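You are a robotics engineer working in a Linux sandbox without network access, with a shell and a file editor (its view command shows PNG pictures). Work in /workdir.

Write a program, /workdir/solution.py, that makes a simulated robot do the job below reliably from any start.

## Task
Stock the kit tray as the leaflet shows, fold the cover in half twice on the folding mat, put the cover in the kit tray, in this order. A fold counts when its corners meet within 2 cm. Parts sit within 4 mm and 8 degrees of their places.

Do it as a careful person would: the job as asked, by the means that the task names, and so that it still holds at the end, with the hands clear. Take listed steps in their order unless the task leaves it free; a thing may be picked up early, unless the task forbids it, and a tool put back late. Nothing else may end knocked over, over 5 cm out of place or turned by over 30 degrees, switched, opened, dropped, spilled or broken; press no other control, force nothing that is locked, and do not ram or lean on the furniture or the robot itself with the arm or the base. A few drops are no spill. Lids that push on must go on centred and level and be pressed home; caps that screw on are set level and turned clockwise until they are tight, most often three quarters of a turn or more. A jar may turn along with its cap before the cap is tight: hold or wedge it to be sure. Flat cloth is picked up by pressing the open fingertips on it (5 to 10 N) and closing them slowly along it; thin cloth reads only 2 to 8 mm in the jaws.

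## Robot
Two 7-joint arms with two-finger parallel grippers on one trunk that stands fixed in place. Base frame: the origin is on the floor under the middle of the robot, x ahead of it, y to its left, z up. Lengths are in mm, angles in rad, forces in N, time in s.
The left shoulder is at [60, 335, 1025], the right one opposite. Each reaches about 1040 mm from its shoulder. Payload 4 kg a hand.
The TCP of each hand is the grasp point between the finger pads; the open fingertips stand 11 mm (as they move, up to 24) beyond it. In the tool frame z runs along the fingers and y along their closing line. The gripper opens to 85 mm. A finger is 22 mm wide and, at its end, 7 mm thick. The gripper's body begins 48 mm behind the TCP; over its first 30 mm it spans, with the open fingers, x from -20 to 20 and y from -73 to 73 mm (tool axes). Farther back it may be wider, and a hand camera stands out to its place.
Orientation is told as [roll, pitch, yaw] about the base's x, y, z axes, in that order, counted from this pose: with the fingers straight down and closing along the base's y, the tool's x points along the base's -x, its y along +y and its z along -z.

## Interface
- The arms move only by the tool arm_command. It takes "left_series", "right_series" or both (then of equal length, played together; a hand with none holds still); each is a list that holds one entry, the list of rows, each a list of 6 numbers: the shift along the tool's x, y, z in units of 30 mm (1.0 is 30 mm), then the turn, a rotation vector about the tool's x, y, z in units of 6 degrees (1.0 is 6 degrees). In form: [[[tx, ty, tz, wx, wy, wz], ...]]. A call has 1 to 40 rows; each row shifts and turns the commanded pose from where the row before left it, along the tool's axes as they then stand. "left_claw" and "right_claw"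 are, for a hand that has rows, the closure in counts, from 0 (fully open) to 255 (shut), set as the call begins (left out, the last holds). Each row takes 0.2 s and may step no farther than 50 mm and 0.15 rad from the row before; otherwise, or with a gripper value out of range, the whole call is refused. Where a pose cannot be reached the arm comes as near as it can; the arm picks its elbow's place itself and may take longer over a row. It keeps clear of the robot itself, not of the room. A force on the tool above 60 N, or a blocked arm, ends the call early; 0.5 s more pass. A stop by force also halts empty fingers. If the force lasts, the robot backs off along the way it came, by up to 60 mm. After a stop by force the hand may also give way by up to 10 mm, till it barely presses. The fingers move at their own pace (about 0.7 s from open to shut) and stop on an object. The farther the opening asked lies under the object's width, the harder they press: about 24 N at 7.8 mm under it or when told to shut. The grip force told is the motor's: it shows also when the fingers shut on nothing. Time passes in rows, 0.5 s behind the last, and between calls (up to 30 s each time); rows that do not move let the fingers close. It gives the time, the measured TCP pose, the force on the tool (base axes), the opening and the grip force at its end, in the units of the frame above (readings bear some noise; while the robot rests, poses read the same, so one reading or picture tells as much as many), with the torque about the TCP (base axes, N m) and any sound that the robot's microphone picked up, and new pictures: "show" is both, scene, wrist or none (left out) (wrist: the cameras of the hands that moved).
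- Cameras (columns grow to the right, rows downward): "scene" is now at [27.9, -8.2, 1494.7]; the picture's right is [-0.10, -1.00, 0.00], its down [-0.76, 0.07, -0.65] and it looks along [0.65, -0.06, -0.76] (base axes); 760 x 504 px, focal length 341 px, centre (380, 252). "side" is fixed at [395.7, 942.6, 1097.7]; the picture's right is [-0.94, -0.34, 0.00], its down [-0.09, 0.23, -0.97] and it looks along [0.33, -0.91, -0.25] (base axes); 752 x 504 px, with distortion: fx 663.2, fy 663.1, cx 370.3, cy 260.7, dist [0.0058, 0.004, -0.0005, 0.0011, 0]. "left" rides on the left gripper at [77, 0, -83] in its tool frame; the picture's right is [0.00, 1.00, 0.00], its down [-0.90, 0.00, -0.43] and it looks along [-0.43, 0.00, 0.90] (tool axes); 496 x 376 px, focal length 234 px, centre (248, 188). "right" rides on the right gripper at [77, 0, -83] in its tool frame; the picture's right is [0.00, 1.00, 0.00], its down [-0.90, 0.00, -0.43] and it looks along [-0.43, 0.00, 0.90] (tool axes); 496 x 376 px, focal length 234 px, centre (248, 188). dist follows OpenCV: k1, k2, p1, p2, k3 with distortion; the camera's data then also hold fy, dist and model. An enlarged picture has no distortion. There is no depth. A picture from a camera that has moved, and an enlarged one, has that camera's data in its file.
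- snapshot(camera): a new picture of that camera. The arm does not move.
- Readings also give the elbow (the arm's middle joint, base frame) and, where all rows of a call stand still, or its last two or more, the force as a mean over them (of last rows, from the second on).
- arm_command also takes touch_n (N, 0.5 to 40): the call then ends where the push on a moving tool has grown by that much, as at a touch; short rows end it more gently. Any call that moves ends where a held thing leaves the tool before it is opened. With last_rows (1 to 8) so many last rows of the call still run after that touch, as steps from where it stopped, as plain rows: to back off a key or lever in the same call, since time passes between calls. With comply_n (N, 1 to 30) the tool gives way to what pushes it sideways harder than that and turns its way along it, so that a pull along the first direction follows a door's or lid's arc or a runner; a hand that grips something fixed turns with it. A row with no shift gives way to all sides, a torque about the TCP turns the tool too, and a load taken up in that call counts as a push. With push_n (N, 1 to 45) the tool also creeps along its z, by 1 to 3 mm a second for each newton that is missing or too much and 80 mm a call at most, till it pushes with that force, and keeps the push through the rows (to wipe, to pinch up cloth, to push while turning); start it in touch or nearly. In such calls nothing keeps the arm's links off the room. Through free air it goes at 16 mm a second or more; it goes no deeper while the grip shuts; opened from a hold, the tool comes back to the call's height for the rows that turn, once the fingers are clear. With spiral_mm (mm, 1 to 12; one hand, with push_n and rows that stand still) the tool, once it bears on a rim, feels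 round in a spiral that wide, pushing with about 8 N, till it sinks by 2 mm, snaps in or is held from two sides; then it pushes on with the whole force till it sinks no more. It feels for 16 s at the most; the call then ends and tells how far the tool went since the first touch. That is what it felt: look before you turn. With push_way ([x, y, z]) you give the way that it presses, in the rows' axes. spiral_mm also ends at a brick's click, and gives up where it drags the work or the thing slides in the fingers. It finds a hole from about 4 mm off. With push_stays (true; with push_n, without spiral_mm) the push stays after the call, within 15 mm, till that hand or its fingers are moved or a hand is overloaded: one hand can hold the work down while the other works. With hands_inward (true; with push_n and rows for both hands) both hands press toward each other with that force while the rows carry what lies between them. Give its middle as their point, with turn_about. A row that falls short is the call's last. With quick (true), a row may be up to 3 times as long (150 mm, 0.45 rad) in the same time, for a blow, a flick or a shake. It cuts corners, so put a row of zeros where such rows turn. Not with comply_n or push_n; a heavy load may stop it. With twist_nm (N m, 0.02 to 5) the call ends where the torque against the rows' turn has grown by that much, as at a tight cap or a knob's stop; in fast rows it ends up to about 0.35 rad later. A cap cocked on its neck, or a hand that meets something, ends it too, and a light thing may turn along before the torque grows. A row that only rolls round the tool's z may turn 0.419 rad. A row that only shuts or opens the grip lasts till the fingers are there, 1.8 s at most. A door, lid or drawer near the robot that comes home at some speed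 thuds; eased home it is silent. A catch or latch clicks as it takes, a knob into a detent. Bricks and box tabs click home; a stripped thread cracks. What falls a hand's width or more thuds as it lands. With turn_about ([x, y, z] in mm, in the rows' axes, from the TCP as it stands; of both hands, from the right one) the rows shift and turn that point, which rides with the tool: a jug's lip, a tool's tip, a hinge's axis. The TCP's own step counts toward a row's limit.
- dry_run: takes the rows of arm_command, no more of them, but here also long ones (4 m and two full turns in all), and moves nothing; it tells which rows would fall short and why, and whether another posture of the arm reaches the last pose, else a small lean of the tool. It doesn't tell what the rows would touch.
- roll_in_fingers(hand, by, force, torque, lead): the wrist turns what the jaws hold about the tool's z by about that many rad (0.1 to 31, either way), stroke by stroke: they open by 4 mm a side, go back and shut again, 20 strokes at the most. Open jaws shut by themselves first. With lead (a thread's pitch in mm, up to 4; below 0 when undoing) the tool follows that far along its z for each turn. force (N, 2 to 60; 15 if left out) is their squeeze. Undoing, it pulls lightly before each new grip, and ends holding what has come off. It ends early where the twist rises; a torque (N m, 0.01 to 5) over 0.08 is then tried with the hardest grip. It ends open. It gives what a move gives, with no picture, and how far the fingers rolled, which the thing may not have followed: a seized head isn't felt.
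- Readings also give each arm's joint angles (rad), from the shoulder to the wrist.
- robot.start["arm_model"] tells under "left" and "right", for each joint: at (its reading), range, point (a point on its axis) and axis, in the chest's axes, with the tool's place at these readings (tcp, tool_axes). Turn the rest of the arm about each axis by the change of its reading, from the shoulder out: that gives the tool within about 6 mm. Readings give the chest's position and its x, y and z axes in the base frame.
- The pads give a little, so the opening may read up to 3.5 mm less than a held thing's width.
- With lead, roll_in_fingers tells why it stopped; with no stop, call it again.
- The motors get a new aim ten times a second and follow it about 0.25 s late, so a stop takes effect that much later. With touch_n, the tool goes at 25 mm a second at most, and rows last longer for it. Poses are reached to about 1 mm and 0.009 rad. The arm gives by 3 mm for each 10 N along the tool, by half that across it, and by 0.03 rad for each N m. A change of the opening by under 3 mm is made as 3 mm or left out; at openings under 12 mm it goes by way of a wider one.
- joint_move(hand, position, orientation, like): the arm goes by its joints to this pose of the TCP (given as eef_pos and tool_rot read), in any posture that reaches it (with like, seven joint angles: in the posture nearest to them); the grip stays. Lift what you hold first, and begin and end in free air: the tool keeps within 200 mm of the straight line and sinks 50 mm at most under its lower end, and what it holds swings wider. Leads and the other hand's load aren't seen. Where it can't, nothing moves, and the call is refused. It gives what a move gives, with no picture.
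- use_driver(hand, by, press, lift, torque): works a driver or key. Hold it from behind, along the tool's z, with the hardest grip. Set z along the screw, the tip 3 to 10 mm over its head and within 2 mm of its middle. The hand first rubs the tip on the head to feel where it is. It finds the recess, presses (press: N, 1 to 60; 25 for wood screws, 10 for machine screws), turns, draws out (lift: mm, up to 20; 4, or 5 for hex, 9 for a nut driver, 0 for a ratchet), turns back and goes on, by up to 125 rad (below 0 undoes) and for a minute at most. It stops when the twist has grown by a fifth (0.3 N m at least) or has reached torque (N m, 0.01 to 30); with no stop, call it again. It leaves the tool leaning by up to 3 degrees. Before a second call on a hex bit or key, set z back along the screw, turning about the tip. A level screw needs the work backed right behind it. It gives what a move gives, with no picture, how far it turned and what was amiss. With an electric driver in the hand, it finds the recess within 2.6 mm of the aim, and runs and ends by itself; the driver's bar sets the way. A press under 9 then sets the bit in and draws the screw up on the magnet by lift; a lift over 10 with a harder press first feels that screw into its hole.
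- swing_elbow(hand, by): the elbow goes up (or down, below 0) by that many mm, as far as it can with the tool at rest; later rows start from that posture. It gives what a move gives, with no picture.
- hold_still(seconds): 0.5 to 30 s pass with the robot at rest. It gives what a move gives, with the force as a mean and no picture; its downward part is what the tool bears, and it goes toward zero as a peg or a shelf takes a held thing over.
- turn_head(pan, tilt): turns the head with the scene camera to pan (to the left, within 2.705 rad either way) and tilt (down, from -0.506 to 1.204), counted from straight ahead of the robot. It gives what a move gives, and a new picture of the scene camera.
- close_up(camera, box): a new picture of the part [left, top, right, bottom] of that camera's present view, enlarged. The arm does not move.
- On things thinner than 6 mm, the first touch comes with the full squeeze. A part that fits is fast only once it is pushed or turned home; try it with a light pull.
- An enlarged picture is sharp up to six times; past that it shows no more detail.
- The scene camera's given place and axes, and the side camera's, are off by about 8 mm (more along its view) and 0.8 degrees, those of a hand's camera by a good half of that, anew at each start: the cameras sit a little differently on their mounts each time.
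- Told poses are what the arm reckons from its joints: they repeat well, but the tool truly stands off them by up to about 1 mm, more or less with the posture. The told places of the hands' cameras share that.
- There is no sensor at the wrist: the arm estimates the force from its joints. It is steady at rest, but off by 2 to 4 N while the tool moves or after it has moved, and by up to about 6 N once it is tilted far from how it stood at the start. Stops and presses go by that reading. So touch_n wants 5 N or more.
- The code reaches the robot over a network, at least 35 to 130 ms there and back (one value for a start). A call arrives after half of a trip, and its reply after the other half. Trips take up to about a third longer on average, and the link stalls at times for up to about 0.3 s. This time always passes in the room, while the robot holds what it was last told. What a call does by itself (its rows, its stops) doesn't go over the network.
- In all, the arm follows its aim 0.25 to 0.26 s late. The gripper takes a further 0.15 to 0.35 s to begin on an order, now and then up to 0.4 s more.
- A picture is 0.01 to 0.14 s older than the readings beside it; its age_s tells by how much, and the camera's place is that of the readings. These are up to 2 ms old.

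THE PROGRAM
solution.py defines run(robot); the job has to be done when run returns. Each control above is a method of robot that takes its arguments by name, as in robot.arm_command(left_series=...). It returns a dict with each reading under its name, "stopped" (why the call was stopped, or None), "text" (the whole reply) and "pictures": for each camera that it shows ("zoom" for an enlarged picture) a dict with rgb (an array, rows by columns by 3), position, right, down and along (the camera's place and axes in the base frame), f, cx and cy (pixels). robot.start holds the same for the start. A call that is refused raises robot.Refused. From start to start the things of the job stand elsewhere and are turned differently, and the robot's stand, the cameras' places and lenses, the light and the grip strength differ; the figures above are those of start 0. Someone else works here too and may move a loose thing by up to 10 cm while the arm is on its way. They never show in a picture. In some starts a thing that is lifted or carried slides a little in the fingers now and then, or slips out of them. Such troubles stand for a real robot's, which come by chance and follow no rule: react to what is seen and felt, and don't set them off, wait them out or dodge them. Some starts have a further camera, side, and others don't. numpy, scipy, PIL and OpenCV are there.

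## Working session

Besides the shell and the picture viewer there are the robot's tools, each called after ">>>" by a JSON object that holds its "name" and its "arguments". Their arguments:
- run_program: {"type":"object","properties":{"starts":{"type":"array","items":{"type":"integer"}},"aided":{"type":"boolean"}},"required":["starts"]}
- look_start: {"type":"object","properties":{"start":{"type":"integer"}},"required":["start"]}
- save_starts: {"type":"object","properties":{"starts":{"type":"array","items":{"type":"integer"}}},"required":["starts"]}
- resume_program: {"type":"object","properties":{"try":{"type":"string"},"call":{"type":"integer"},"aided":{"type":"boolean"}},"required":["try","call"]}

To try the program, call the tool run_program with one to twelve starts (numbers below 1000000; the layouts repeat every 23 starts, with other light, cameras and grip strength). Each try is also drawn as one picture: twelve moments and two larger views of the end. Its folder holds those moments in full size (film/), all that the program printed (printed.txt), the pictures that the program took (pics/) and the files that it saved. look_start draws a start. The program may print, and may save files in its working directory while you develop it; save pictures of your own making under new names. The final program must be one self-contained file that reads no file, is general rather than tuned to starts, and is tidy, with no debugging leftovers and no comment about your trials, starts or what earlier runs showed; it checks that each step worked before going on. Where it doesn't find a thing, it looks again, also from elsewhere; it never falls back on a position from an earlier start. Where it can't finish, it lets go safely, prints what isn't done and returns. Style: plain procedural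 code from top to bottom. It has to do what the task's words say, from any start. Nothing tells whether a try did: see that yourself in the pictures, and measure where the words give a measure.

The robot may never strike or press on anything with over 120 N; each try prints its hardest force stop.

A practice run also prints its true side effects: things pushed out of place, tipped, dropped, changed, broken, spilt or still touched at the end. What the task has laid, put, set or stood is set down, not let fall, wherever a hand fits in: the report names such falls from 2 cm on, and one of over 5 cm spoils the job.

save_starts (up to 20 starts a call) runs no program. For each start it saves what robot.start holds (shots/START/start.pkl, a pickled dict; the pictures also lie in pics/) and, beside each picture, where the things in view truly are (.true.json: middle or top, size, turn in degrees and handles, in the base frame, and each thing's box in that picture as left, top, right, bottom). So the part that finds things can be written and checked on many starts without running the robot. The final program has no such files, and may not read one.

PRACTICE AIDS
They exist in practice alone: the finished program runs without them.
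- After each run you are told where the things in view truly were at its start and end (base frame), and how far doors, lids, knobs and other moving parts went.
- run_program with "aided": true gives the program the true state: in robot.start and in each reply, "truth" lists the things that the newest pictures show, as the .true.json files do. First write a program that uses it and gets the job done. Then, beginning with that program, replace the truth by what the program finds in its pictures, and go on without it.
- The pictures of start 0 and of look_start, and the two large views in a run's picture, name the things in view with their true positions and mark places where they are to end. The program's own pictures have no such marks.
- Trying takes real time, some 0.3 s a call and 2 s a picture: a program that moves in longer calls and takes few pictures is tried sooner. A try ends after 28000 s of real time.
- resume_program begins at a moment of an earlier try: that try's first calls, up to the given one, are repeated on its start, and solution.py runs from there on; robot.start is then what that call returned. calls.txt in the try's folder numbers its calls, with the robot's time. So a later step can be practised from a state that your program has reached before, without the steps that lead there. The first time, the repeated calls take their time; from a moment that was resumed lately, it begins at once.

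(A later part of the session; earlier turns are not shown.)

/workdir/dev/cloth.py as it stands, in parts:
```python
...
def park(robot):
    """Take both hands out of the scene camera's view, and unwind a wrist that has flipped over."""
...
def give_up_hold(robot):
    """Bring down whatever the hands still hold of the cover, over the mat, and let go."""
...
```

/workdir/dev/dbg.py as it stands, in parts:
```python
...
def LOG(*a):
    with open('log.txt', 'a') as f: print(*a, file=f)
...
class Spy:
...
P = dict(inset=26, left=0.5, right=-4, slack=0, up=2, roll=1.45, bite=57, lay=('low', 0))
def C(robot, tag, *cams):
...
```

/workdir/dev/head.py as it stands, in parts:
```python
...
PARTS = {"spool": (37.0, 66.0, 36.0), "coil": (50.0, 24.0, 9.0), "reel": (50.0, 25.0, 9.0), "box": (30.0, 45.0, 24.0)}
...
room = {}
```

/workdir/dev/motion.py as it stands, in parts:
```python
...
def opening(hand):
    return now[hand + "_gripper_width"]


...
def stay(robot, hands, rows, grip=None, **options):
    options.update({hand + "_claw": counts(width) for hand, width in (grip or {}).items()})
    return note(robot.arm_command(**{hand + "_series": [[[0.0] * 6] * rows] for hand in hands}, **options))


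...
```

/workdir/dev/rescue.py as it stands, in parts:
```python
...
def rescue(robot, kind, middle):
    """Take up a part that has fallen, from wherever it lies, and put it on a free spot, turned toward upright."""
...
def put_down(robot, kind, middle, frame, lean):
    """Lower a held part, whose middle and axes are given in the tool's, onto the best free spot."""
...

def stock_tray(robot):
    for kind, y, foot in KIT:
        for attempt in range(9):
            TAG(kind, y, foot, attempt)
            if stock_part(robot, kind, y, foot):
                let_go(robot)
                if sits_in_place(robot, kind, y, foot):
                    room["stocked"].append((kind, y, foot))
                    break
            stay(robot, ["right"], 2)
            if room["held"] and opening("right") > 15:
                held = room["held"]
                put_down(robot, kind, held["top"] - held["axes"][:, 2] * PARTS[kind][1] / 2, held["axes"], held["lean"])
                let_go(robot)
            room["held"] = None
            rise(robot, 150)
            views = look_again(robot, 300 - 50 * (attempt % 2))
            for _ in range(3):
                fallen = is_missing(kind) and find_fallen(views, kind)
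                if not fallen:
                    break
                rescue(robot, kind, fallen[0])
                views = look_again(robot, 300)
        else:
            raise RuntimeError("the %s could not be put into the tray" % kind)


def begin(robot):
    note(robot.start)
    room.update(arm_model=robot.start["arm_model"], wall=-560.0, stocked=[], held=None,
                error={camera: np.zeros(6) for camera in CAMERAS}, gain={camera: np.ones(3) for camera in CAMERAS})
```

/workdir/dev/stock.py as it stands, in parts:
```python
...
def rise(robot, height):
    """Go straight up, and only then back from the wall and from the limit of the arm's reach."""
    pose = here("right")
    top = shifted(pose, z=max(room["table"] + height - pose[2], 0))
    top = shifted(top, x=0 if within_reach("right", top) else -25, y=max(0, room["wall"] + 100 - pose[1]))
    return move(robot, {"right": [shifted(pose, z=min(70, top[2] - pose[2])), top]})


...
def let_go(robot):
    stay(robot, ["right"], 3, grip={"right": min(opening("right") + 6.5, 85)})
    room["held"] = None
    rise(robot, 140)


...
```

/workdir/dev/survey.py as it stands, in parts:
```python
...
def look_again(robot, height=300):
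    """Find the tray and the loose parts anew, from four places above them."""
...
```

```bash
cd /workdir && python - <<'EOF'
s=open('dev/rescue.py').read()
old=s[s.index("            stay(robot, [\"right\"], 2)\n            if room[\"held\"]"):s.index("            views = look_again(robot, 300 - 50")]
print(old)
s=s.replace(old,"            empty_hand(robot)\n")
s=s.replace("def stock_tray(robot):","""def empty_hand(robot):
    \"\"\"Put down the part that the right hand still holds, if any, and lift the hand clear.\"\"\"
    stay(robot, ["right"], 2)
    held = room["held"]
    if held and opening("right") > 15:
        put_down(robot, held["kind"], held["top"] - held["axes"][:, 2] * PARTS[held["kind"]][1] / 2, held["axes"], held["lean"])
        let_go(robot)
    room["held"] = None
    rise(robot, 150)


def stock_tray(robot):""")
open('dev/rescue.py','w').write(s)
open('dev/exp13.py','w').write('''

def stand_down(robot):
    """Let go of whatever is still held, and take the hands clear."""
    if room["held"]:
        empty_hand(robot)
    give_up_hold(robot)
    park(robot)


def run(robot):
    robot = Spy(robot)
    P['inset'] = (55, 78)[int(robot.start['left_eef_pos'][0] * 10 + robot.start['pictures']['scene']['rgb'].sum()) % 2]; LOG('C inset', P['inset'])
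    begin(robot)
    steps = [(survey, "finding the things"), (stock_tray, "stocking the kit tray"), (pack_cover, "folding the cover and putting it in the tray")]
    for index, (step, _) in enumerate(steps):
        try:
            step(robot)
            LOG('ROOM', {k: v for k, v in room.items() if k not in ('arm_model', 'scene')})
        except (RuntimeError, robot.Refused) as trouble:
            LOG('C not done', trouble)
            print("Not done: %s; %s." % (", ".join(name for _, name in steps[index:]), trouble))
            break
    if "mat" in room:
        stand_down(robot)
    C(robot, 'final', 'none')
''')
EOF
grep -n "def cover" -A2 dev/dbg.py; grep -n "_D\['all'\]" dev/*.py | grep -v "^dev/x" ; dev/mk.sh dev/head.py dev/motion.py dev/dbg.py dev/vision.py dev/survey.py dev/stock.py dev/rescue.py dev/cloth.py dev/fold.py dev/exp13.py
cat > dev/names.py <<'EOF'
"""undefined / unused names in a file"""
import ast, sys, builtins, symtable
src=open(sys.argv[1]).read()
top=symtable.symtable(src,'f','exec')
defined={s.get_name() for s in top.get_symbols() if s.is_assigned() or s.is_imported() or s.is_namespace()}
used=set()
def walk(t):
    for s in t.get_symbols():
        if s.is_referenced() and (s.is_global() or t is top):
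            used.add(s.get_name())
            if s.get_name() not in defined and not hasattr(builtins,s.get_name()): print('UNDEFINED',s.get_name(),'in',t.get_name())
        if t is not top and s.is_local() and not s.is_referenced() and s.get_name() not in('_','.0'):
            def free(c): return any((x.get_name()==s.get_name() and x.is_free()) for x in c.get_symbols()) or any(free(k) for k in c.get_children())
            if not any(free(c) for c in t.get_children()): print('unused local',s.get_name(),'in',t.get_name())
    for c in t.get_children(): walk(c)
walk(top)
print('unused globals',sorted(defined-used))
EOF
python dev/names.py solution.py
```

```text
            stay(robot, ["right"], 2)
            if room["held"] and opening("right") > 15:
                held = room["held"]
                put_down(robot, kind, held["top"] - held["axes"][:, 2] * PARTS[kind][1] / 2, held["axes"], held["lean"])
                let_go(robot)
            room["held"] = None
            rise(robot, 150)

8:def cover():
9-    return _D['truth'].get('cover')
10-class Spy:
dev/dbg.py:26:            _D['all'] = r.get('truth')
dev/exp3.py:5:    T = [t for t in _D['all'] or []]
dev/exp3.py:7:    T = list(_D['all'])
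dev/rescue.py:146:    LOG('fallen', kind, found and (found[0], found[1][:, 2]), [(t['centre'], t['yaw'], t['tilt']) for t in _D['all'] or [] if t['name'].endswith(kind)])
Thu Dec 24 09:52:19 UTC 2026
unused local rest in move
unused local leg in move
unused local rows in stay
unused local __init__ in Spy
unused local __getattr__ in Spy
unused local o in MARK
unused local cell in lattice
unused local z in agreement
unused local z in find_rectangle
unused local raised in fit_rim
unused local span in fit_rim
unused local state in lambda
unused local trim in solid
unused local loose in find_parts
unused local grey in balance_colours
unused local grid in right_edge
unused local mat in survey
unused local table in survey
unused local knuckle in hand_points
unused local way in carry_to
unused local near in stock_part
unused local heights in label_is_upright
unused local points in misses
unused local tops in find_stray_reel
unused local run in cover_outline
unused local local in corners_of
unused local stroke in lay_down
unused local skimming in lay_down
unused local middle in trail_out
unused local last in take_edge
unused local square in lay_out
unused local width in abreast
unused local points in abreast
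unused local side in abreast
unused local route in abreast
unused local side in abreast
unused local inset in pinch_fold
unused local x in draw_into_bay
unused local y in draw_into_bay
unused globals ['_pickle', '_time', 'run']
```

>>> {"name": "run_program", "arguments": {"starts": [100,101,102,103,104,105,106,107,108,109,110,111], "aided": true}}

```text
start 100: the program ran to its end; ended at 588 s after 323 calls; force stops 0; side effects: none; picture: runs/051_start100/film.png
truly, at the start (base frame, mm): thread spool middle [565.0, -279.0, 773.0], turned 65.0 degrees; webbing coil middle [562.0, -105.0, 752.0], turned -144.0 degrees; piping reel middle [553.0, -194.0, 752.0], turned -44.0 degrees; webbing coil middle [578.0, -536.0, 752.0], turned -160.0 degrees; piping reel middle [670.0, -79.0, 752.0], turned 112.0 degrees; tack box middle [560.0, -443.0, 762.0], turned 119.0 degrees; cover middle [686.0, 298.0, 765.0], its own corners [[780.0, 302.0, 743.0], [683.0, 206.0, 743.0], [707.0, 258.0, 782.0], [669.0, 453.0, 743.0]], 24% lying open; folding mat top [718.0, 242.0, 742.0], turned -90.0 degrees; kit tray top [818.0, -298.0, 744.0], turned -90.0 degrees; kit tray middle [778.0, -298.0, 765.0], turned -90.0 degrees
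truly, at the end (base frame, mm): thread spool middle [660.0, -189.0, 777.0], turned 69.0 degrees; webbing coil middle [661.0, -261.0, 756.0], turned -150.0 degrees; piping reel middle [660.0, -333.0, 756.0], turned -48.0 degrees; webbing coil middle [661.0, -261.0, 781.0], turned -157.0 degrees; piping reel middle [660.0, -334.0, 781.0], turned 115.0 degrees; tack box middle [661.0, -405.0, 766.0], turned 90.0 degrees; cover middle [692.0, 204.0, 744.0], its own corners [[522.0, 7.0, 760.0], [523.0, 413.0, 743.0], [869.0, 405.0, 757.0], [865.0, 20.0, 759.0]], 95% lying open; folding mat top [718.0, 242.0, 742.0], turned -90.0 degrees; kit tray top [818.0, -298.0, 744.0], turned -90.0 degrees; kit tray middle [778.0, -298.0, 765.0], turned -90.0 degrees
Not done: folding the cover and putting it in the tray; the cover could not be spread out.

start 101: the program ran to its end; ended at 619 s after 347 calls; force stops 0; side effects: none; picture: runs/051_start101/film.png
truly, at the start (base frame, mm): thread spool middle [617.0, -517.0, 773.0], turned -146.0 degrees; webbing coil middle [641.0, -26.0, 752.0], turned 90.0 degrees; piping reel middle [550.0, -13.0, 752.0], turned -76.0 degrees; webbing coil middle [538.0, -298.0, 752.0], turned 94.0 degrees; piping reel middle [573.0, -184.0, 752.0], turned -177.0 degrees; tack box middle [629.0, -442.0, 762.0], turned -70.0 degrees; cover middle [704.0, 271.0, 765.0], its own corners [[793.0, 312.0, 743.0], [772.0, 178.0, 743.0], [733.0, 254.0, 792.0], [623.0, 354.0, 743.0]], 23% lying open; kit tray top [818.0, -248.0, 744.0], turned -90.0 degrees; kit tray middle [778.0, -248.0, 765.0], turned -90.0 degrees
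truly, at the end (base frame, mm): thread spool middle [660.0, -141.0, 777.0], turned -157.0 degrees; webbing coil middle [660.0, -212.0, 781.0], turned 88.0 degrees; piping reel middle [661.0, -283.0, 781.0], turned -73.0 degrees; webbing coil middle [661.0, -212.0, 756.0], turned 86.0 degrees; piping reel middle [661.0, -284.0, 756.0], turned -168.0 degrees; tack box middle [659.0, -356.0, 766.0], turned -90.0 degrees; cover middle [800.0, 152.0, 752.0], its own corners [[734.0, -10.0, 753.0], [658.0, 123.0, 743.0], [875.0, 386.0, 761.0], [858.0, 209.0, 755.0]], 31% lying open; folding mat top [718.0, 292.0, 742.0], turned -90.0 degrees; kit tray top [818.0, -248.0, 744.0], turned -90.0 degrees; kit tray middle [778.0, -248.0, 765.0], turned -90.0 degrees
Not done: folding the cover and putting it in the tray; the cover could not be spread out.

start 102: the program ran to its end; ended at 964 s after 506 calls; force stops 0; side effects: none; picture: runs/051_start102/film.png
truly, at the start (base frame, mm): thread spool middle [640.0, -40.0, 773.0], turned -153.0 degrees; webbing coil middle [567.0, -219.0, 752.0], turned -69.0 degrees; piping reel middle [531.0, -4.0, 752.0], turned -89.0 degrees; webbing coil middle [559.0, -327.0, 752.0], turned 69.0 degrees; piping reel middle [531.0, -484.0, 752.0], turned -146.0 degrees; tack box middle [620.0, -443.0, 762.0], turned -69.0 degrees; cover middle [696.0, 282.0, 765.0], its own corners [[769.0, 327.0, 743.0], [753.0, 194.0, 743.0], [736.0, 264.0, 766.0], [624.0, 362.0, 743.0]], 19% lying open; folding mat top [718.0, 292.0, 742.0], turned -90.0 degrees; kit tray top [818.0, -248.0, 744.0], turned -90.0 degrees
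truly, at the end (base frame, mm): thread spool middle [660.0, -139.0, 777.0], turned -149.0 degrees; webbing coil middle [661.0, -211.0, 781.0], turned -65.0 degrees; piping reel middle [660.0, -283.0, 781.0], turned -86.0 degrees; webbing coil middle [661.0, -212.0, 756.0], turned 64.0 degrees; piping reel middle [660.0, -284.0, 756.0], turned -151.0 degrees; tack box middle [661.0, -356.0, 766.0], turned -90.0 degrees; cover middle [810.0, -243.0, 749.0], its own corners [[719.0, -146.0, 745.0], [733.0, -146.0, 746.0], [735.0, -146.0, 745.0], [721.0, -147.0, 748.0]], 25% lying open; folding mat top [718.0, 292.0, 742.0], turned -90.0 degrees; kit tray top [818.0, -248.0, 744.0], turned -90.0 degrees; kit tray middle [778.0, -248.0, 765.0], turned -90.0 degrees

start 103: the program ran to its end; ended at 490 s after 276 calls; force stops 0; side effects: none; picture: runs/051_start103/film.png
truly, at the start (base frame, mm): thread spool middle [510.0, -126.0, 773.0], turned -164.0 degrees; webbing coil middle [669.0, -123.0, 752.0], turned 0.0 degrees; piping reel middle [588.0, -147.0, 752.0], turned -96.0 degrees; webbing coil middle [564.0, -449.0, 752.0], turned 155.0 degrees; piping reel middle [559.0, -267.0, 752.0], turned -110.0 degrees; tack box middle [578.0, -564.0, 762.0], turned -10.0 degrees; cover middle [675.0, 274.0, 764.0], its own corners [[758.0, 306.0, 743.0], [704.0, 183.0, 743.0], [708.0, 241.0, 784.0], [574.0, 354.0, 743.0]], 23% lying open; folding mat top [718.0, 192.0, 742.0], turned -90.0 degrees; kit tray top [818.0, -348.0, 744.0], turned -90.0 degrees; kit tray middle [778.0, -348.0, 765.0], turned -90.0 degrees
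truly, at the end (base frame, mm): thread spool middle [660.0, -240.0, 777.0], turned -161.0 degrees; webbing coil middle [660.0, -311.0, 781.0], turned 4.0 degrees; piping reel middle [661.0, -384.0, 756.0], turned -103.0 degrees; webbing coil middle [659.0, -312.0, 756.0], turned 149.0 degrees; piping reel middle [660.0, -384.0, 781.0], turned -106.0 degrees; tack box middle [661.0, -456.0, 766.0], turned -90.0 degrees; cover middle [815.0, -343.0, 748.0], its own corners [[730.0, -247.0, 752.0], [733.0, -243.0, 747.0], [730.0, -246.0, 748.0], [730.0, -246.0, 750.0]], 24% lying open; folding mat top [718.0, 192.0, 742.0], turned -90.0 degrees; kit tray top [818.0, -348.0, 744.0], turned -90.0 degrees; kit tray middle [778.0, -348.0, 765.0], turned -90.0 degrees

start 104: the program ran to its end; ended at 519 s after 299 calls; force stops 0; side effects: none; picture: runs/051_start104/film.png
truly, at the start (base frame, mm): thread spool middle [537.0, -358.0, 773.0], turned -9.0 degrees; webbing coil middle [527.0, -58.0, 752.0], turned 22.0 degrees; piping reel middle [688.0, -75.0, 752.0], turned 138.0 degrees; webbing coil middle [567.0, -142.0, 752.0], turned 39.0 degrees; piping reel middle [552.0, -231.0, 752.0], turned -59.0 degrees; tack box middle [565.0, -494.0, 762.0], turned -70.0 degrees; cover middle [681.0, 249.0, 764.0], its own corners [[769.0, 273.0, 743.0], [726.0, 149.0, 743.0], [694.0, 200.0, 783.0], [612.0, 357.0, 756.0]], 22% lying open; kit tray top [818.0, -298.0, 744.0], turned -90.0 degrees; kit tray middle [778.0, -298.0, 765.0], turned -90.0 degrees
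truly, at the end (base frame, mm): thread spool middle [659.0, -190.0, 777.0], turned -5.0 degrees; webbing coil middle [661.0, -261.0, 781.0], turned 25.0 degrees; piping reel middle [660.0, -333.0, 781.0], turned 142.0 degrees; webbing coil middle [660.0, -262.0, 756.0], turned 33.0 degrees; piping reel middle [659.0, -334.0, 756.0], turned -64.0 degrees; tack box middle [660.0, -406.0, 766.0], turned -90.0 degrees; cover middle [814.0, -294.0, 748.0], its own corners [[738.0, -190.0, 745.0], [735.0, -194.0, 749.0], [734.0, -191.0, 747.0], [735.0, -191.0, 746.0]], 24% lying open; folding mat top [718.0, 242.0, 742.0], turned -90.0 degrees; kit tray top [818.0, -298.0, 744.0], turned -90.0 degrees; kit tray middle [778.0, -298.0, 765.0], turned -90.0 degrees

start 105: the program ran to its end; ended at 1299 s after 628 calls; force stops 0; side effects: none; picture: runs/051_start105/film.png
truly, at the start (base frame, mm): thread spool middle [628.0, -588.0, 773.0], turned -25.0 degrees; webbing coil middle [688.0, -87.0, 752.0], turned -101.0 degrees; piping reel middle [612.0, -156.0, 752.0], turned -15.0 degrees; webbing coil middle [551.0, -501.0, 752.0], turned 123.0 degrees; piping reel middle [531.0, -313.0, 752.0], turned 7.0 degrees; tack box middle [526.0, -604.0, 762.0], turned -178.0 degrees; cover middle [708.0, 252.0, 769.0], its own corners [[805.0, 252.0, 743.0], [704.0, 158.0, 743.0], [751.0, 161.0, 759.0], [677.0, 367.0, 745.0]], 21% lying open; kit tray top [818.0, -348.0, 744.0], turned -90.0 degrees; kit tray middle [778.0, -348.0, 765.0], turned -90.0 degrees
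truly, at the end (base frame, mm): thread spool middle [660.0, -240.0, 777.0], turned -23.0 degrees; webbing coil middle [660.0, -312.0, 781.0], turned -97.0 degrees; piping reel middle [660.0, -384.0, 756.0], turned -21.0 degrees; webbing coil middle [660.0, -311.0, 756.0], turned 117.0 degrees; piping reel middle [660.0, -384.0, 781.0], turned 11.0 degrees; tack box middle [661.0, -457.0, 766.0], turned 90.0 degrees; cover middle [810.0, -335.0, 751.0], its own corners [[718.0, -245.0, 747.0], [732.0, -246.0, 748.0], [718.0, -275.0, 752.0], [716.0, -258.0, 745.0]], 23% lying open; folding mat top [718.0, 192.0, 742.0], turned -90.0 degrees; kit tray top [818.0, -348.0, 744.0], turned -90.0 degrees; kit tray middle [778.0, -348.0, 765.0], turned -90.0 degrees
Not done as asked: the cover lies in the tray, but its corners seem not to meet.

start 106: the program ran to its end; ended at 1281 s after 622 calls; force stops 0; side effects: none; picture: runs/051_start106/film.png
truly, at the start (base frame, mm): thread spool middle [564.0, -101.0, 773.0], turned -171.0 degrees; webbing coil middle [639.0, -123.0, 752.0], turned 11.0 degrees; piping reel middle [550.0, -199.0, 752.0], turned -66.0 degrees; webbing coil middle [698.0, -579.0, 752.0], turned -136.0 degrees; piping reel middle [553.0, -346.0, 752.0], turned 123.0 degrees; tack box middle [560.0, -459.0, 762.0], turned 141.0 degrees; cover middle [690.0, 195.0, 764.0], its own corners [[771.0, 226.0, 743.0], [741.0, 99.0, 743.0], [706.0, 175.0, 789.0], [620.0, 250.0, 743.0]], 21% lying open; kit tray top [818.0, -348.0, 744.0], turned -90.0 degrees
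truly, at the end (base frame, mm): thread spool middle [659.0, -239.0, 777.0], turned -168.0 degrees; webbing coil middle [660.0, -312.0, 756.0], turned 4.0 degrees; piping reel middle [660.0, -382.0, 781.0], turned -61.0 degrees; webbing coil middle [660.0, -311.0, 781.0], turned -132.0 degrees; piping reel middle [660.0, -383.0, 756.0], turned 117.0 degrees; tack box middle [661.0, -456.0, 766.0], turned 90.0 degrees; cover middle [699.0, 163.0, 744.0], its own corners [[880.0, 367.0, 749.0], [867.0, -39.0, 757.0], [522.0, -46.0, 743.0], [529.0, 369.0, 743.0]], 98% lying open; folding mat top [718.0, 192.0, 742.0], turned -90.0 degrees; kit tray top [818.0, -348.0, 744.0], turned -90.0 degrees; kit tray middle [778.0, -348.0, 765.0], turned -90.0 degrees
Not done: folding the cover and putting it in the tray; the cover could not be spread out.

start 107: the program ran to its end; ended at 1159 s after 562 calls; force stops 0; side effects: none; picture: runs/051_start107/film.png
truly, at the start (base frame, mm): thread spool middle [631.0, -74.0, 774.0], turned -135.0 degrees; webbing coil middle [722.0, -142.0, 752.0], turned -86.0 degrees; piping reel middle [604.0, -149.0, 752.0], turned 27.0 degrees; webbing coil middle [561.0, -342.0, 752.0], turned -74.0 degrees; piping reel middle [541.0, -239.0, 752.0], turned -107.0 degrees; tack box middle [729.0, -593.0, 762.0], turned -108.0 degrees; cover middle [669.0, 286.0, 762.0], its own corners [[758.0, 315.0, 743.0], [707.0, 194.0, 743.0], [666.0, 253.0, 802.0], [597.0, 391.0, 743.0]], 27% lying open; folding mat top [718.0, 192.0, 742.0], turned -90.0 degrees; kit tray top [818.0, -348.0, 744.0], turned -90.0 degrees; kit tray middle [778.0, -348.0, 765.0], turned -90.0 degrees
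truly, at the end (base frame, mm): thread spool middle [660.0, -240.0, 777.0], turned -132.0 degrees; webbing coil middle [660.0, -312.0, 781.0], turned -83.0 degrees; piping reel middle [660.0, -383.0, 781.0], turned 30.0 degrees; webbing coil middle [661.0, -311.0, 756.0], turned -80.0 degrees; piping reel middle [661.0, -384.0, 756.0], turned -112.0 degrees; tack box middle [660.0, -456.0, 766.0], turned -90.0 degrees; cover middle [814.0, -343.0, 749.0], its own corners [[731.0, -244.0, 752.0], [731.0, -245.0, 748.0], [733.0, -243.0, 749.0], [732.0, -244.0, 750.0]], 24% lying open; folding mat top [718.0, 192.0, 742.0], turned -90.0 degrees; kit tray top [818.0, -348.0, 744.0], turned -90.0 degrees; kit tray middle [778.0, -348.0, 765.0], turned -90.0 degrees

start 108: the program ran to its end; ended at 1056 s after 536 calls; force stops 0; side effects: none; picture: runs/051_start108/film.png
truly, at the start (base frame, mm): thread spool middle [566.0, -448.0, 773.0], turned 49.0 degrees; webbing coil middle [543.0, -212.0, 752.0], turned -106.0 degrees; piping reel middle [752.0, -212.0, 752.0], turned 132.0 degrees; webbing coil middle [565.0, -528.0, 752.0], turned 67.0 degrees; piping reel middle [558.0, -320.0, 752.0], turned 136.0 degrees; tack box middle [570.0, -678.0, 762.0], turned -79.0 degrees; cover middle [656.0, 75.0, 763.0], its own corners [[756.0, 109.0, 744.0], [692.0, -17.0, 743.0], [668.0, 51.0, 795.0], [538.0, 203.0, 743.0]], 29% lying open; kit tray top [818.0, -448.0, 744.0], turned -90.0 degrees
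truly, at the end (base frame, mm): thread spool middle [659.0, -339.0, 777.0], turned 51.0 degrees; webbing coil middle [660.0, -411.0, 781.0], turned -103.0 degrees; piping reel middle [660.0, -484.0, 781.0], turned 136.0 degrees; webbing coil middle [660.0, -412.0, 756.0], turned 61.0 degrees; piping reel middle [660.0, -483.0, 756.0], turned 131.0 degrees; tack box middle [659.0, -557.0, 766.0], turned -90.0 degrees; cover middle [814.0, -452.0, 750.0], its own corners [[731.0, -346.0, 759.0], [739.0, -357.0, 746.0], [733.0, -359.0, 747.0], [744.0, -355.0, 757.0]], 24% lying open; folding mat top [718.0, 92.0, 742.0], turned -90.0 degrees; kit tray top [818.0, -448.0, 744.0], turned -90.0 degrees

start 109: the program ran to its end; ended at 489 s after 274 calls; force stops 0; side effects: none; picture: runs/051_start109/film.png
truly, at the start (base frame, mm): thread spool middle [703.0, -97.0, 773.0], turned 102.0 degrees; webbing coil middle [552.0, -57.0, 752.0], turned -15.0 degrees; piping reel middle [491.0, -150.0, 752.0], turned 32.0 degrees; webbing coil middle [617.0, -513.0, 752.0], turned -151.0 degrees; piping reel middle [561.0, -282.0, 752.0], turned -142.0 degrees; tack box middle [557.0, -380.0, 762.0], turned 46.0 degrees; cover middle [657.0, 202.0, 765.0], its own corners [[742.0, 239.0, 743.0], [683.0, 116.0, 743.0], [686.0, 157.0, 806.0], [566.0, 273.0, 743.0]], 22% lying open; folding mat top [718.0, 242.0, 742.0], turned -90.0 degrees; kit tray top [818.0, -298.0, 744.0], turned -90.0 degrees; kit tray middle [778.0, -298.0, 765.0], turned -90.0 degrees
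truly, at the end (base frame, mm): thread spool middle [660.0, -191.0, 777.0], turned 105.0 degrees; webbing coil middle [660.0, -262.0, 781.0], turned -11.0 degrees; piping reel middle [659.0, -334.0, 781.0], turned 35.0 degrees; webbing coil middle [659.0, -261.0, 756.0], turned -156.0 degrees; piping reel middle [659.0, -334.0, 756.0], turned -147.0 degrees; tack box middle [659.0, -405.0, 766.0], turned 90.0 degrees; cover middle [813.0, -294.0, 748.0], its own corners [[731.0, -194.0, 749.0], [728.0, -195.0, 748.0], [727.0, -203.0, 750.0], [727.0, -203.0, 747.0]], 25% lying open; folding mat top [718.0, 242.0, 742.0], turned -90.0 degrees; kit tray top [818.0, -298.0, 744.0], turned -90.0 degrees; kit tray middle [778.0, -298.0, 765.0], turned -90.0 degrees

start 110: the program ran to its end; ended at 804 s after 437 calls; force stops 0; side effects: none; picture: runs/051_start110/film.png
truly, at the start (base frame, mm): thread spool middle [522.0, -617.0, 773.0], turned -85.0 degrees; webbing coil middle [572.0, -318.0, 752.0], turned 177.0 degrees; piping reel middle [636.0, -146.0, 752.0], turned 65.0 degrees; webbing coil middle [539.0, -418.0, 752.0], turned -95.0 degrees; piping reel middle [552.0, -188.0, 752.0], turned -133.0 degrees; tack box middle [583.0, -569.0, 762.0], turned 6.0 degrees; cover middle [710.0, 241.0, 763.0], its own corners [[789.0, 286.0, 743.0], [768.0, 154.0, 743.0], [721.0, 215.0, 794.0], [613.0, 304.0, 743.0]], 22% lying open; folding mat top [718.0, 192.0, 742.0], turned -90.0 degrees; kit tray top [818.0, -348.0, 744.0], turned -90.0 degrees; kit tray middle [778.0, -348.0, 765.0], turned -90.0 degrees
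truly, at the end (base frame, mm): thread spool middle [660.0, -240.0, 777.0], turned -96.0 degrees; webbing coil middle [661.0, -312.0, 781.0], turned -180.0 degrees; piping reel middle [659.0, -384.0, 756.0], turned 60.0 degrees; webbing coil middle [660.0, -311.0, 756.0], turned -101.0 degrees; piping reel middle [660.0, -384.0, 781.0], turned -131.0 degrees; tack box middle [659.0, -457.0, 766.0], turned -90.0 degrees; cover middle [815.0, -343.0, 748.0], its own corners [[728.0, -247.0, 755.0], [737.0, -245.0, 745.0], [734.0, -243.0, 752.0], [730.0, -245.0, 751.0]], 24% lying open; folding mat top [718.0, 192.0, 742.0], turned -90.0 degrees; kit tray top [818.0, -348.0, 744.0], turned -90.0 degrees; kit tray middle [778.0, -348.0, 765.0], turned -90.0 degrees

start 111: the program ran to its end; ended at 613 s after 348 calls; force stops 0; side effects: none; picture: runs/051_start111/film.png
truly, at the start (base frame, mm): thread spool middle [532.0, -356.0, 773.0], turned -96.0 degrees; webbing coil middle [549.0, -123.0, 752.0], turned -146.0 degrees; piping reel middle [646.0, -127.0, 752.0], turned -113.0 degrees; webbing coil middle [556.0, -447.0, 752.0], turned -123.0 degrees; piping reel middle [567.0, -277.0, 752.0], turned 76.0 degrees; tack box middle [631.0, -605.0, 762.0], turned -105.0 degrees; cover middle [651.0, 284.0, 764.0], its own corners [[749.0, 307.0, 744.0], [680.0, 189.0, 743.0], [662.0, 245.0, 802.0], [578.0, 375.0, 743.0]], 25% lying open; folding mat top [718.0, 192.0, 742.0], turned -90.0 degrees; kit tray top [818.0, -348.0, 744.0], turned -90.0 degrees
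truly, at the end (base frame, mm): thread spool middle [660.0, -240.0, 777.0], turned -93.0 degrees; webbing coil middle [661.0, -312.0, 781.0], turned -142.0 degrees; piping reel middle [661.0, -385.0, 781.0], turned -109.0 degrees; webbing coil middle [660.0, -312.0, 756.0], turned -128.0 degrees; piping reel middle [661.0, -385.0, 756.0], turned 72.0 degrees; tack box middle [661.0, -455.0, 766.0], turned -90.0 degrees; cover middle [807.0, -346.0, 749.0], its own corners [[716.0, -264.0, 753.0], [714.0, -258.0, 752.0], [710.0, -257.0, 755.0], [726.0, -253.0, 762.0]], 25% lying open; folding mat top [718.0, 192.0, 742.0], turned -90.0 degrees; kit tray top [818.0, -348.0, 744.0], turned -90.0 degrees; kit tray middle [778.0, -348.0, 765.0], turned -90.0 degrees
```

```bash
cd /workdir; for s in 100 101 106; do echo "=== $s"; grep -E "^(== (spread|fold|match|stow)|quad|tips|width|laid|no reach|C (flat|again|not|quad|along|edge))" runs/051_start$s/log.txt | cut -c1-230; done
```

```text
=== 100
C edge [np.float64(457.264884906789), np.float64(488.19872120524695), np.float64(488.098721205247)]
== spread 0
quad [[581, 313], [704, 146], [813, 339], [652, 467]] [-140.44 -192.41 -141.53 -244.49] ragged 34.9
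width 523.5819812293774
laid [array([845.33, 500.24, 752.75]), array([844.38, -22.65, 752.63])]
== spread 1
quad [[612, 176], [863, -39], [865, 489], [650, 324]] [ -17.29  115.03  -76.69 -260.99] ragged 29.5
tips [([599, 188], 0.2), ([872, -25], 2.5), ([879, 490], 2.6), ([610, 293], 0.1)] best 2.2 [array([610.97, 293.12]), array([872.6 , -25.67])]
width 372.599083247727
laid [array([845.57, 399.77, 752.29]), array([844.15,  27.35, 756.04])]
== spread 2
quad [[532, 262], [851, 40], [883, 411], [517, 397]] [  40.94  -41.77   18.17 -278.09] ragged 55.0
tips [([545, 234], 2.0), ([905, 36], 3.0), ([869, 110], 3.0), ([883, 412], 0.5), ([525, 399], 1.0)] best 7.7 [array([545.83, 234.77]), array([905.91,  36.81])]
width 408.7225446533
laid [array([845.74, 417.28, 753.01]), array([844.71,   9.04, 756.14])]
== spread 3
quad [[564, 199], [898, 25], [884, 435], [735, 507]] [  28.53   -3.86 -183.05  -61.6 ] ragged 15.6
tips [([864, 31], 1.8), ([888, 46], 2.1), ([891, 427], 2.2), ([742, 503], 1.0), ([567, 203], 0.3)] best 3.8 [array([742.52, 503.63]), array([567.46, 203.35])]
width 313.6918556354999
laid [array([990.32, 300.22, 761.01]), array([883.3 ,   5.08, 759.32])]
== spread 4
quad [[519, 100], [917, -18], [1023, 307], [627, 437]] [ 67.37 -71.2   68.41 -60.45] ragged 5.0
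tips [([526, 98], 0.4), ([916, -18], 1.2), ([1023, 298], 1.1), ([629, 438], 0.4)] best 2.4 [array([526.14,  98.82]), array([916.22, -18.28])]
width 356.35612757808053
laid [array([845.31, 391.51, 751.74]), array([844.64,  35.97, 758.67])]
== spread 5
quad [[509, 27], [860, 24], [878, 406], [519, 421]] [  3.38 -32.08  11.98 -19.66] ragged 19.0
tips [([520, 19], 0.6), ([872, 13], 3.0), ([885, 409], 0.8), ([522, 422], 0.2)] best 1.7 [array([522.99, 422.71]), array([520.79,  19.37])]
width 369.36926131079116
laid [array([845.56, 397.95, 751.36]), array([845.21,  29.15, 757.03])]
== spread 6
quad [[518, 10], [873, 20], [868, 413], [515, 413]] [  7.25 -21.5    5.06 -11.24] ragged 12.6
width 521.3626637389971
laid [array([845.77, 499.6 , 751.17]), array([846.6 , -22.14, 755.53])]
== spread 7
quad [[588, 200], [879, -54], [872, 503], [841, 498]] [  39.74  144.51 -317.34  -23.31] ragged 25.4
tips [([861, -23], 0.5), ([872, 501], 2.8), ([641, 280], 3.0), ([596, 203], 0.9)] best 2.8 [array([872.44, 501.79]), array([596.11, 203.82])]
width 377.53621316607695
laid [array([845.21, 402.53, 752.45]), array([845.44,  24.04, 757.79])]
== spread 8
quad [[515, 14], [866, 4], [879, 403], [517, 409]] [  2.43 -14.83  13.64 -19.75] ragged 16.9
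tips [([529, 13], 1.2), ([885, 0], 0.6), ([879, 406], 0.6), ([519, 409], 0.2)] best 2.5 [array([519.71, 409.76]), array([529.28,  13.65])]
width 357.38424308007563
laid [array([845.46, 392.63, 751.43]), array([845.94,  33.75, 758.39])]
C not done the cover could not be spread out
=== 101
C edge [np.float64(458.4085545429589), np.float64(489.098721205247), np.float64(488.598721205247)]
== spread 0
quad [[594, 209], [868, 166], [797, 365], [628, 372]] [ -70.36 -202.75 -178.43 -246.93] ragged 51.7
width 377.1612030214438
laid [array([845.87, 405.31, 751.03]), array([845.56,  26.18, 757.91])]
== spread 1
quad [[569, 192], [881, 15], [871, 413], [761, 489]] [  11.03  -15.47 -214.92  -60.34] ragged 45.6
tips [([813, -1], 0.2), ([881, 27], 1.1), ([896, 410], 2.8), ([768, 486], 0.3), ([574, 192], 0.4)] best 3.4 [array([768.8 , 486.31]), array([574.66, 192.67])]
width 319.4388027654367
laid [array([991.6 , 303.92, 761.04]), array([882.81,   2.17, 759.31])]
== spread 2
quad [[514, 113], [909, -21], [1025, 303], [635, 441]] [ 69.04 -69.47  65.94 -64.6 ] ragged 5.6
tips [([516, 111], 0.1), ([907, -21], 0.4), ([1029, 302], 0.8), ([649, 439], 1.2)] best 4.4 [array([649.01, 439.91]), array([516.11, 111.  ])]
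width 318.71670626049314
laid [array([991.63, 302.18, 763.07]), array([882.53,   2.06, 759.86])]
== spread 3
quad [[520, 118], [912, -15], [1025, 312], [637, 452]] [ 66.72 -67.1   64.97 -59.66] ragged 5.6
tips [([522, 120], 0.3), ([906, -16], 0.8), ([1024, 300], 0.9), ([639, 454], 0.3)] best 3.4 [array([639.03, 454.44]), array([522.83, 120.03])]
width 319.98095478692323
laid [array([992.14, 303.54, 761.18]), array([882.16,   2.29, 759.23])]
== spread 4
quad [[516, 111], [913, -21], [1025, 303], [637, 445]] [ 70.46 -70.58  65.66 -58.56] ragged 6.5
tips [([522, 112], 0.4), ([908, -21], 0.6), ([1030, 304], 0.7), ([646, 440], 1.0)] best 4.6 [array([646.49, 440.62]), array([522.09, 112.86])]
width 316.36756845824266
laid [array([990.54, 301.95, 762.38]), array([883.17,   3.43, 760.74])]
== spread 5
quad [[521, 117], [912, -17], [1031, 309], [639, 452]] [ 65.63 -65.67  68.78 -58.46] ragged 7.5
tips [([523, 119], 0.2), ([910, -14], 0.9), ([1027, 304], 0.9), ([641, 453], 0.3)] best 3.2 [array([641.6 , 453.95]), array([523.13, 119.25])]
width 300.9620919780199
laid [array([988.92, 294.51, 762.04]), array([886.32,  11.55, 760.73])]
== spread 6
quad [[512, 101], [915, -23], [1010, 299], [630, 433]] [ 74.64 -77.15  54.55 -62.06] ragged 11.5
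width 508.14418815067313
laid [array([845.44, 493.97, 752.48]), array([846.21, -14.44, 752.49])]
== spread 7
quad [[702, 30], [826, -8], [871, 484], [828, 459]] [-218.09   81.99 -297.77   32.95] ragged 58.2
width 251.79064359218012
laid [array([846.09, 340.33, 751.51]), array([845.34,  89.27, 757.2 ])]
== spread 8
quad [[815, 61], [876, 100], [901, 355], [604, 434]] [-275.46 -158.31  -40.72   14.55] ragged 51.5
tips [([750, 138], 1.6), ([806, 63], 2.9), ([875, 89], 2.0), ([906, 359], 2.3), ([675, 416], 0.6)] best 6.3 [array([675.11, 416.03]), array([875.76,  89.67])]
width 363.07492760109693
laid [array([845.62, 396.55, 752.22]), array([845.44,  33.55, 758.59])]
C not done the cover could not be spread out
=== 106
C edge [np.float64(457.6539911775608), np.float64(489.098721205247), np.float64(488.99872120524697)]
== spread 0
quad [[714, 83], [824, 169], [730, 320], [550, 205]] [-208.32 -235.58 -134.4  -209.06] ragged 31.5
width 474.2463559271119
laid [array([846.28, 426.12, 750.73]), array([845.16, -48.57, 750.32])]
== spread 1
quad [[622, 193], [874, -39], [886, 487], [743, 403]] [  -4.66  112.9  -182.37 -171.6 ] ragged 33.6
tips [([627, 209], 3.0), ([892, -14], 3.0), ([906, 437], 2.7), ([897, 460], 2.8), ([871, 478], 1.7), ([616, 248], 2.4)] best 5.0 [array([871.04, 478.83]), array([627.37, 209.21])]
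width 355.4016875615721
laid [array([845.79, 340.89, 751.54]), array([846.24, -15.49, 754.97])]
== spread 2
quad [[520, -51], [882, -33], [857, 351], [512, 361]] [ 14.79 -27.88  -2.99  -0.53] ragged 21.6
tips [([541, -49], 1.6), ([887, -33], 0.2), ([874, 357], 1.5), ([522, 362], 0.2)] best 2.9 [array([522.5 , 362.67]), array([541.28, -49.69])]
width 381.6752404902103
laid [array([845.42, 354.03, 750.6 ]), array([846.14, -29.32, 754.3 ])]
== spread 3
quad [[517, -45], [876, -43], [874, 365], [517, 370]] [10.41 -5.6   8.94  1.68] ragged 6.1
C flat #218 36.3 36.0 [[869, 366, 756], [872, -36, 747], [521, -46, 743], [521, 366, 753]] [348, 351, 402, 412, 533, 539]
== fold 1
C along [696.17 331.88] -0.0 [-178.  181.]
C along [696.79  -8.17] -0.0 [-177.5  180. ]
== fold 2
C quad [[462, -14], [644, -12], [644, 400], [459, 402]] [ 7.62 -1.73 11.02  2.38] ragged 9.8
C along [504.   194.06] 1.57 [-209.  209.]
C along [618.44 193.94] 1.57 [-209.5  207. ]
C along [618.44 193.94] 0 [-60.   24.5]
== match
C quad [[698, -31], [862, -44], [877, 170], [681, 174]] [-9.53  8.67 21.43 -0.85] ragged 11.8
C again
== spread 0
quad [[696, -15], [872, -27], [873, 171], [689, 173]] [-171.26 -214.41 -163.47 -224.56] ragged 18.1
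width 233.6680209560882
laid [array([845.79, 279.46, 751.72]), array([845.73,  46.6 , 751.2 ])]
== spread 1
quad [[869, -115], [892, 289], [716, 427], [649, 354]] [  57.69 -190.72 -248.25  104.84] ragged 110.6
tips [([625, 271], 1.1), ([716, 153], 1.8), ([874, 41], 1.4), ([905, 256], 2.1), ([721, 430], 0.5)] best 4.5 [array([721.75, 430.93]), array([874.78,  41.63])]
width 420.60946451731456
laid [array([846.19, 373.31, 751.84]), array([845.39, -48.69, 755.33])]
== spread 2
quad [[714, -65], [915, -71], [871, 362], [568, 183]] [-146.62   22.07    4.01 -125.83] ragged 24.5
tips [([734, -75], 1.3), ([935, -71], 1.9), ([912, 178], 2.6), ([871, 359], 1.7), ([571, 181], 0.5)] best 6.3 [array([571.95, 181.19]), array([734.14, -75.49])]
width 283.50884874518727
laid [array([985.37, 286.82, 758.78]), array([888.95,  18.71, 758.19])]
== spread 3
quad [[565, -37], [931, -12], [1022, 286], [683, 404]] [  18.83 -101.     10.98   43.18] ragged 32.7
tips [([593, 0], 2.0), ([943, -5], 0.8), ([1020, 286], 0.5), ([689, 405], 0.6)] best 4.1 [array([689.28, 405.48]), array([593.68,  -0.41])]
width 382.0668299308367
laid [array([846.84, 353.52, 751.12]), array([846.8 , -30.11, 756.17])]
== spread 4
quad [[515, -46], [875, -42], [872, 363], [518, 366]] [11.73 -7.66  6.45 -0.97] ragged 7.6
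C flat #371 36.3 35.6 [[868, 365, 755], [872, -35, 747], [522, -47, 743], [522, 369, 743]] [346, 350, 400, 416, 534, 538]
== fold 1
C along [695.67 329.21] -0.0 [-176.5  180.5]
C along [695.74  -8.46] -0.0 [-177.  180.]
== fold 2
C quad [[458, -14], [649, -12], [639, 397], [463, 399]] [17.06 -4.25  2.16  0.23] ragged 13.7
C along [504.   192.37] 1.58 [-208.  208.]
C along [618.62 192.26] 1.58 [-208.   206.5]
C along [618.62 192.26] 0 [-60.   19.5]
== match
C quad [[692, -29], [869, -45], [876, 167], [692, 175]] [ 2.94  5.82 10.53 -2.02] ragged 6.8
C again
== spread 0
quad [[692, -17], [874, -38], [872, 167], [692, 174]] [-165.28 -208.01 -168.51 -221.73] ragged 6.9
width 244.81136336571814
laid [array([846.67, 286.15, 751.71]), array([846.16,  39.83, 756.44])]
== spread 1
quad [[631, 319], [870, -30], [895, 294], [694, 416]] [  75.79  -88.76 -112.84 -298.1 ] ragged 47.4
tips [([728, 151], 1.4), ([875, 40], 1.8), ([900, 296], 2.1), ([700, 422], 0.8), ([619, 287], 0.7)] best 5.0 [array([700.82, 422.45]), array([875.27,  40.32])]
width 402.1637023298182
laid [array([845.84, 363.62, 751.9 ]), array([845.89, -38.63, 755.24])]
== spread 2
quad [[1188, -441], [878, -109], [871, 393], [565, 181]] [106.01  88.96  23.87 467.33] ragged 335.2
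tips [([735, 27], 2.8), ([898, -60], 1.7), ([869, 368], 1.9), ([569, 176], 0.7)] best 3.6 [array([569.07, 176.45]), array([898.01, -60.45])]
width 402.98026956472637
laid [array([846.59, 364.22, 750.61]), array([845.56, -39.43, 755.5 ])]
== spread 3
quad [[637, 25], [866, -25], [873, 364], [537, 271]] [-113.78  -24.56    1.12 -148.7 ] ragged 29.1
tips [([895, -22], 2.9), ([879, 364], 1.3), ([544, 269], 0.5)] best 7.2 [array([544.08, 269.16]), array([895.01, -22.23])]
width 415.09058391088917
laid [array([845.2 , 371.49, 750.19]), array([845.54, -44.91, 754.8 ])]
== spread 4
quad [[889, -92], [880, -88], [870, 357], [585, 180]] [-337.73   31.91  -12.44   -4.74] ragged 59.1
tips [([699, 6], 1.6), ([891, -69], 1.9), ([874, 365], 3.0), ([591, 182], 0.4)] best 4.2 [array([591.15, 182.77]), array([891.91, -69.01])]
width 385.0313995690548
laid [array([845.79, 355.37, 751.52]), array([845.89, -30.77, 754.91])]
== spread 5
quad [[841, -34], [898, -41], [865, 345], [625, 249]] [-291.19  -25.69  -90.5   -57.3 ] ragged 32.9
tips [([888, -42], 1.0), ([861, 357], 3.0), ([589, 242], 2.5)] best 5.3 [array([589.95, 242.57]), array([888.94, -42.46])]
width 477.6717444806995
laid [array([845.39, 426.92, 751.52]), array([846.49, -51.79, 753.89])]
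== spread 6
quad [[788, 27], [887, -58], [854, 381], [665, 206]] [-217.25   27.45  -90.43 -196.86] ragged 41.3
width 499.0661232591784
laid [array([846.13, 437.09, 751.61]), array([845.59, -62.17, 753.42])]
== spread 7
quad [[843, -95], [874, -68], [878, 428], [599, 156]] [-307.79   83.23   41.26  -63.63] ragged 23.2
tips [([845, -89], 2.0), ([895, -48], 1.9), ([900, 428], 3.0), ([602, 156], 0.3)] best 3.6 [array([900.21, 428.1 ]), array([602.65, 156.45])]
width 370.31356950171585
laid [array([844.52, 347.76, 750.7 ]), array([845.91, -22.88, 755.65])]
== spread 8
quad [[517, -42], [880, -39], [864, 322], [535, 370]] [ 15.72 -52.26 -15.47  -0.51] ragged 21.6
tips [([537, -38], 1.0), ([886, -36], 0.2), ([875, 340], 3.0), ([552, 371], 0.2)] best 2.4 [array([552.6 , 371.53]), array([537.72, -38.43])]
width 384.6812629176425
laid [array([846.23, 356.4 , 752.05]), array([847.33, -31.76, 755.73])]
C not done the cover could not be spread out
```

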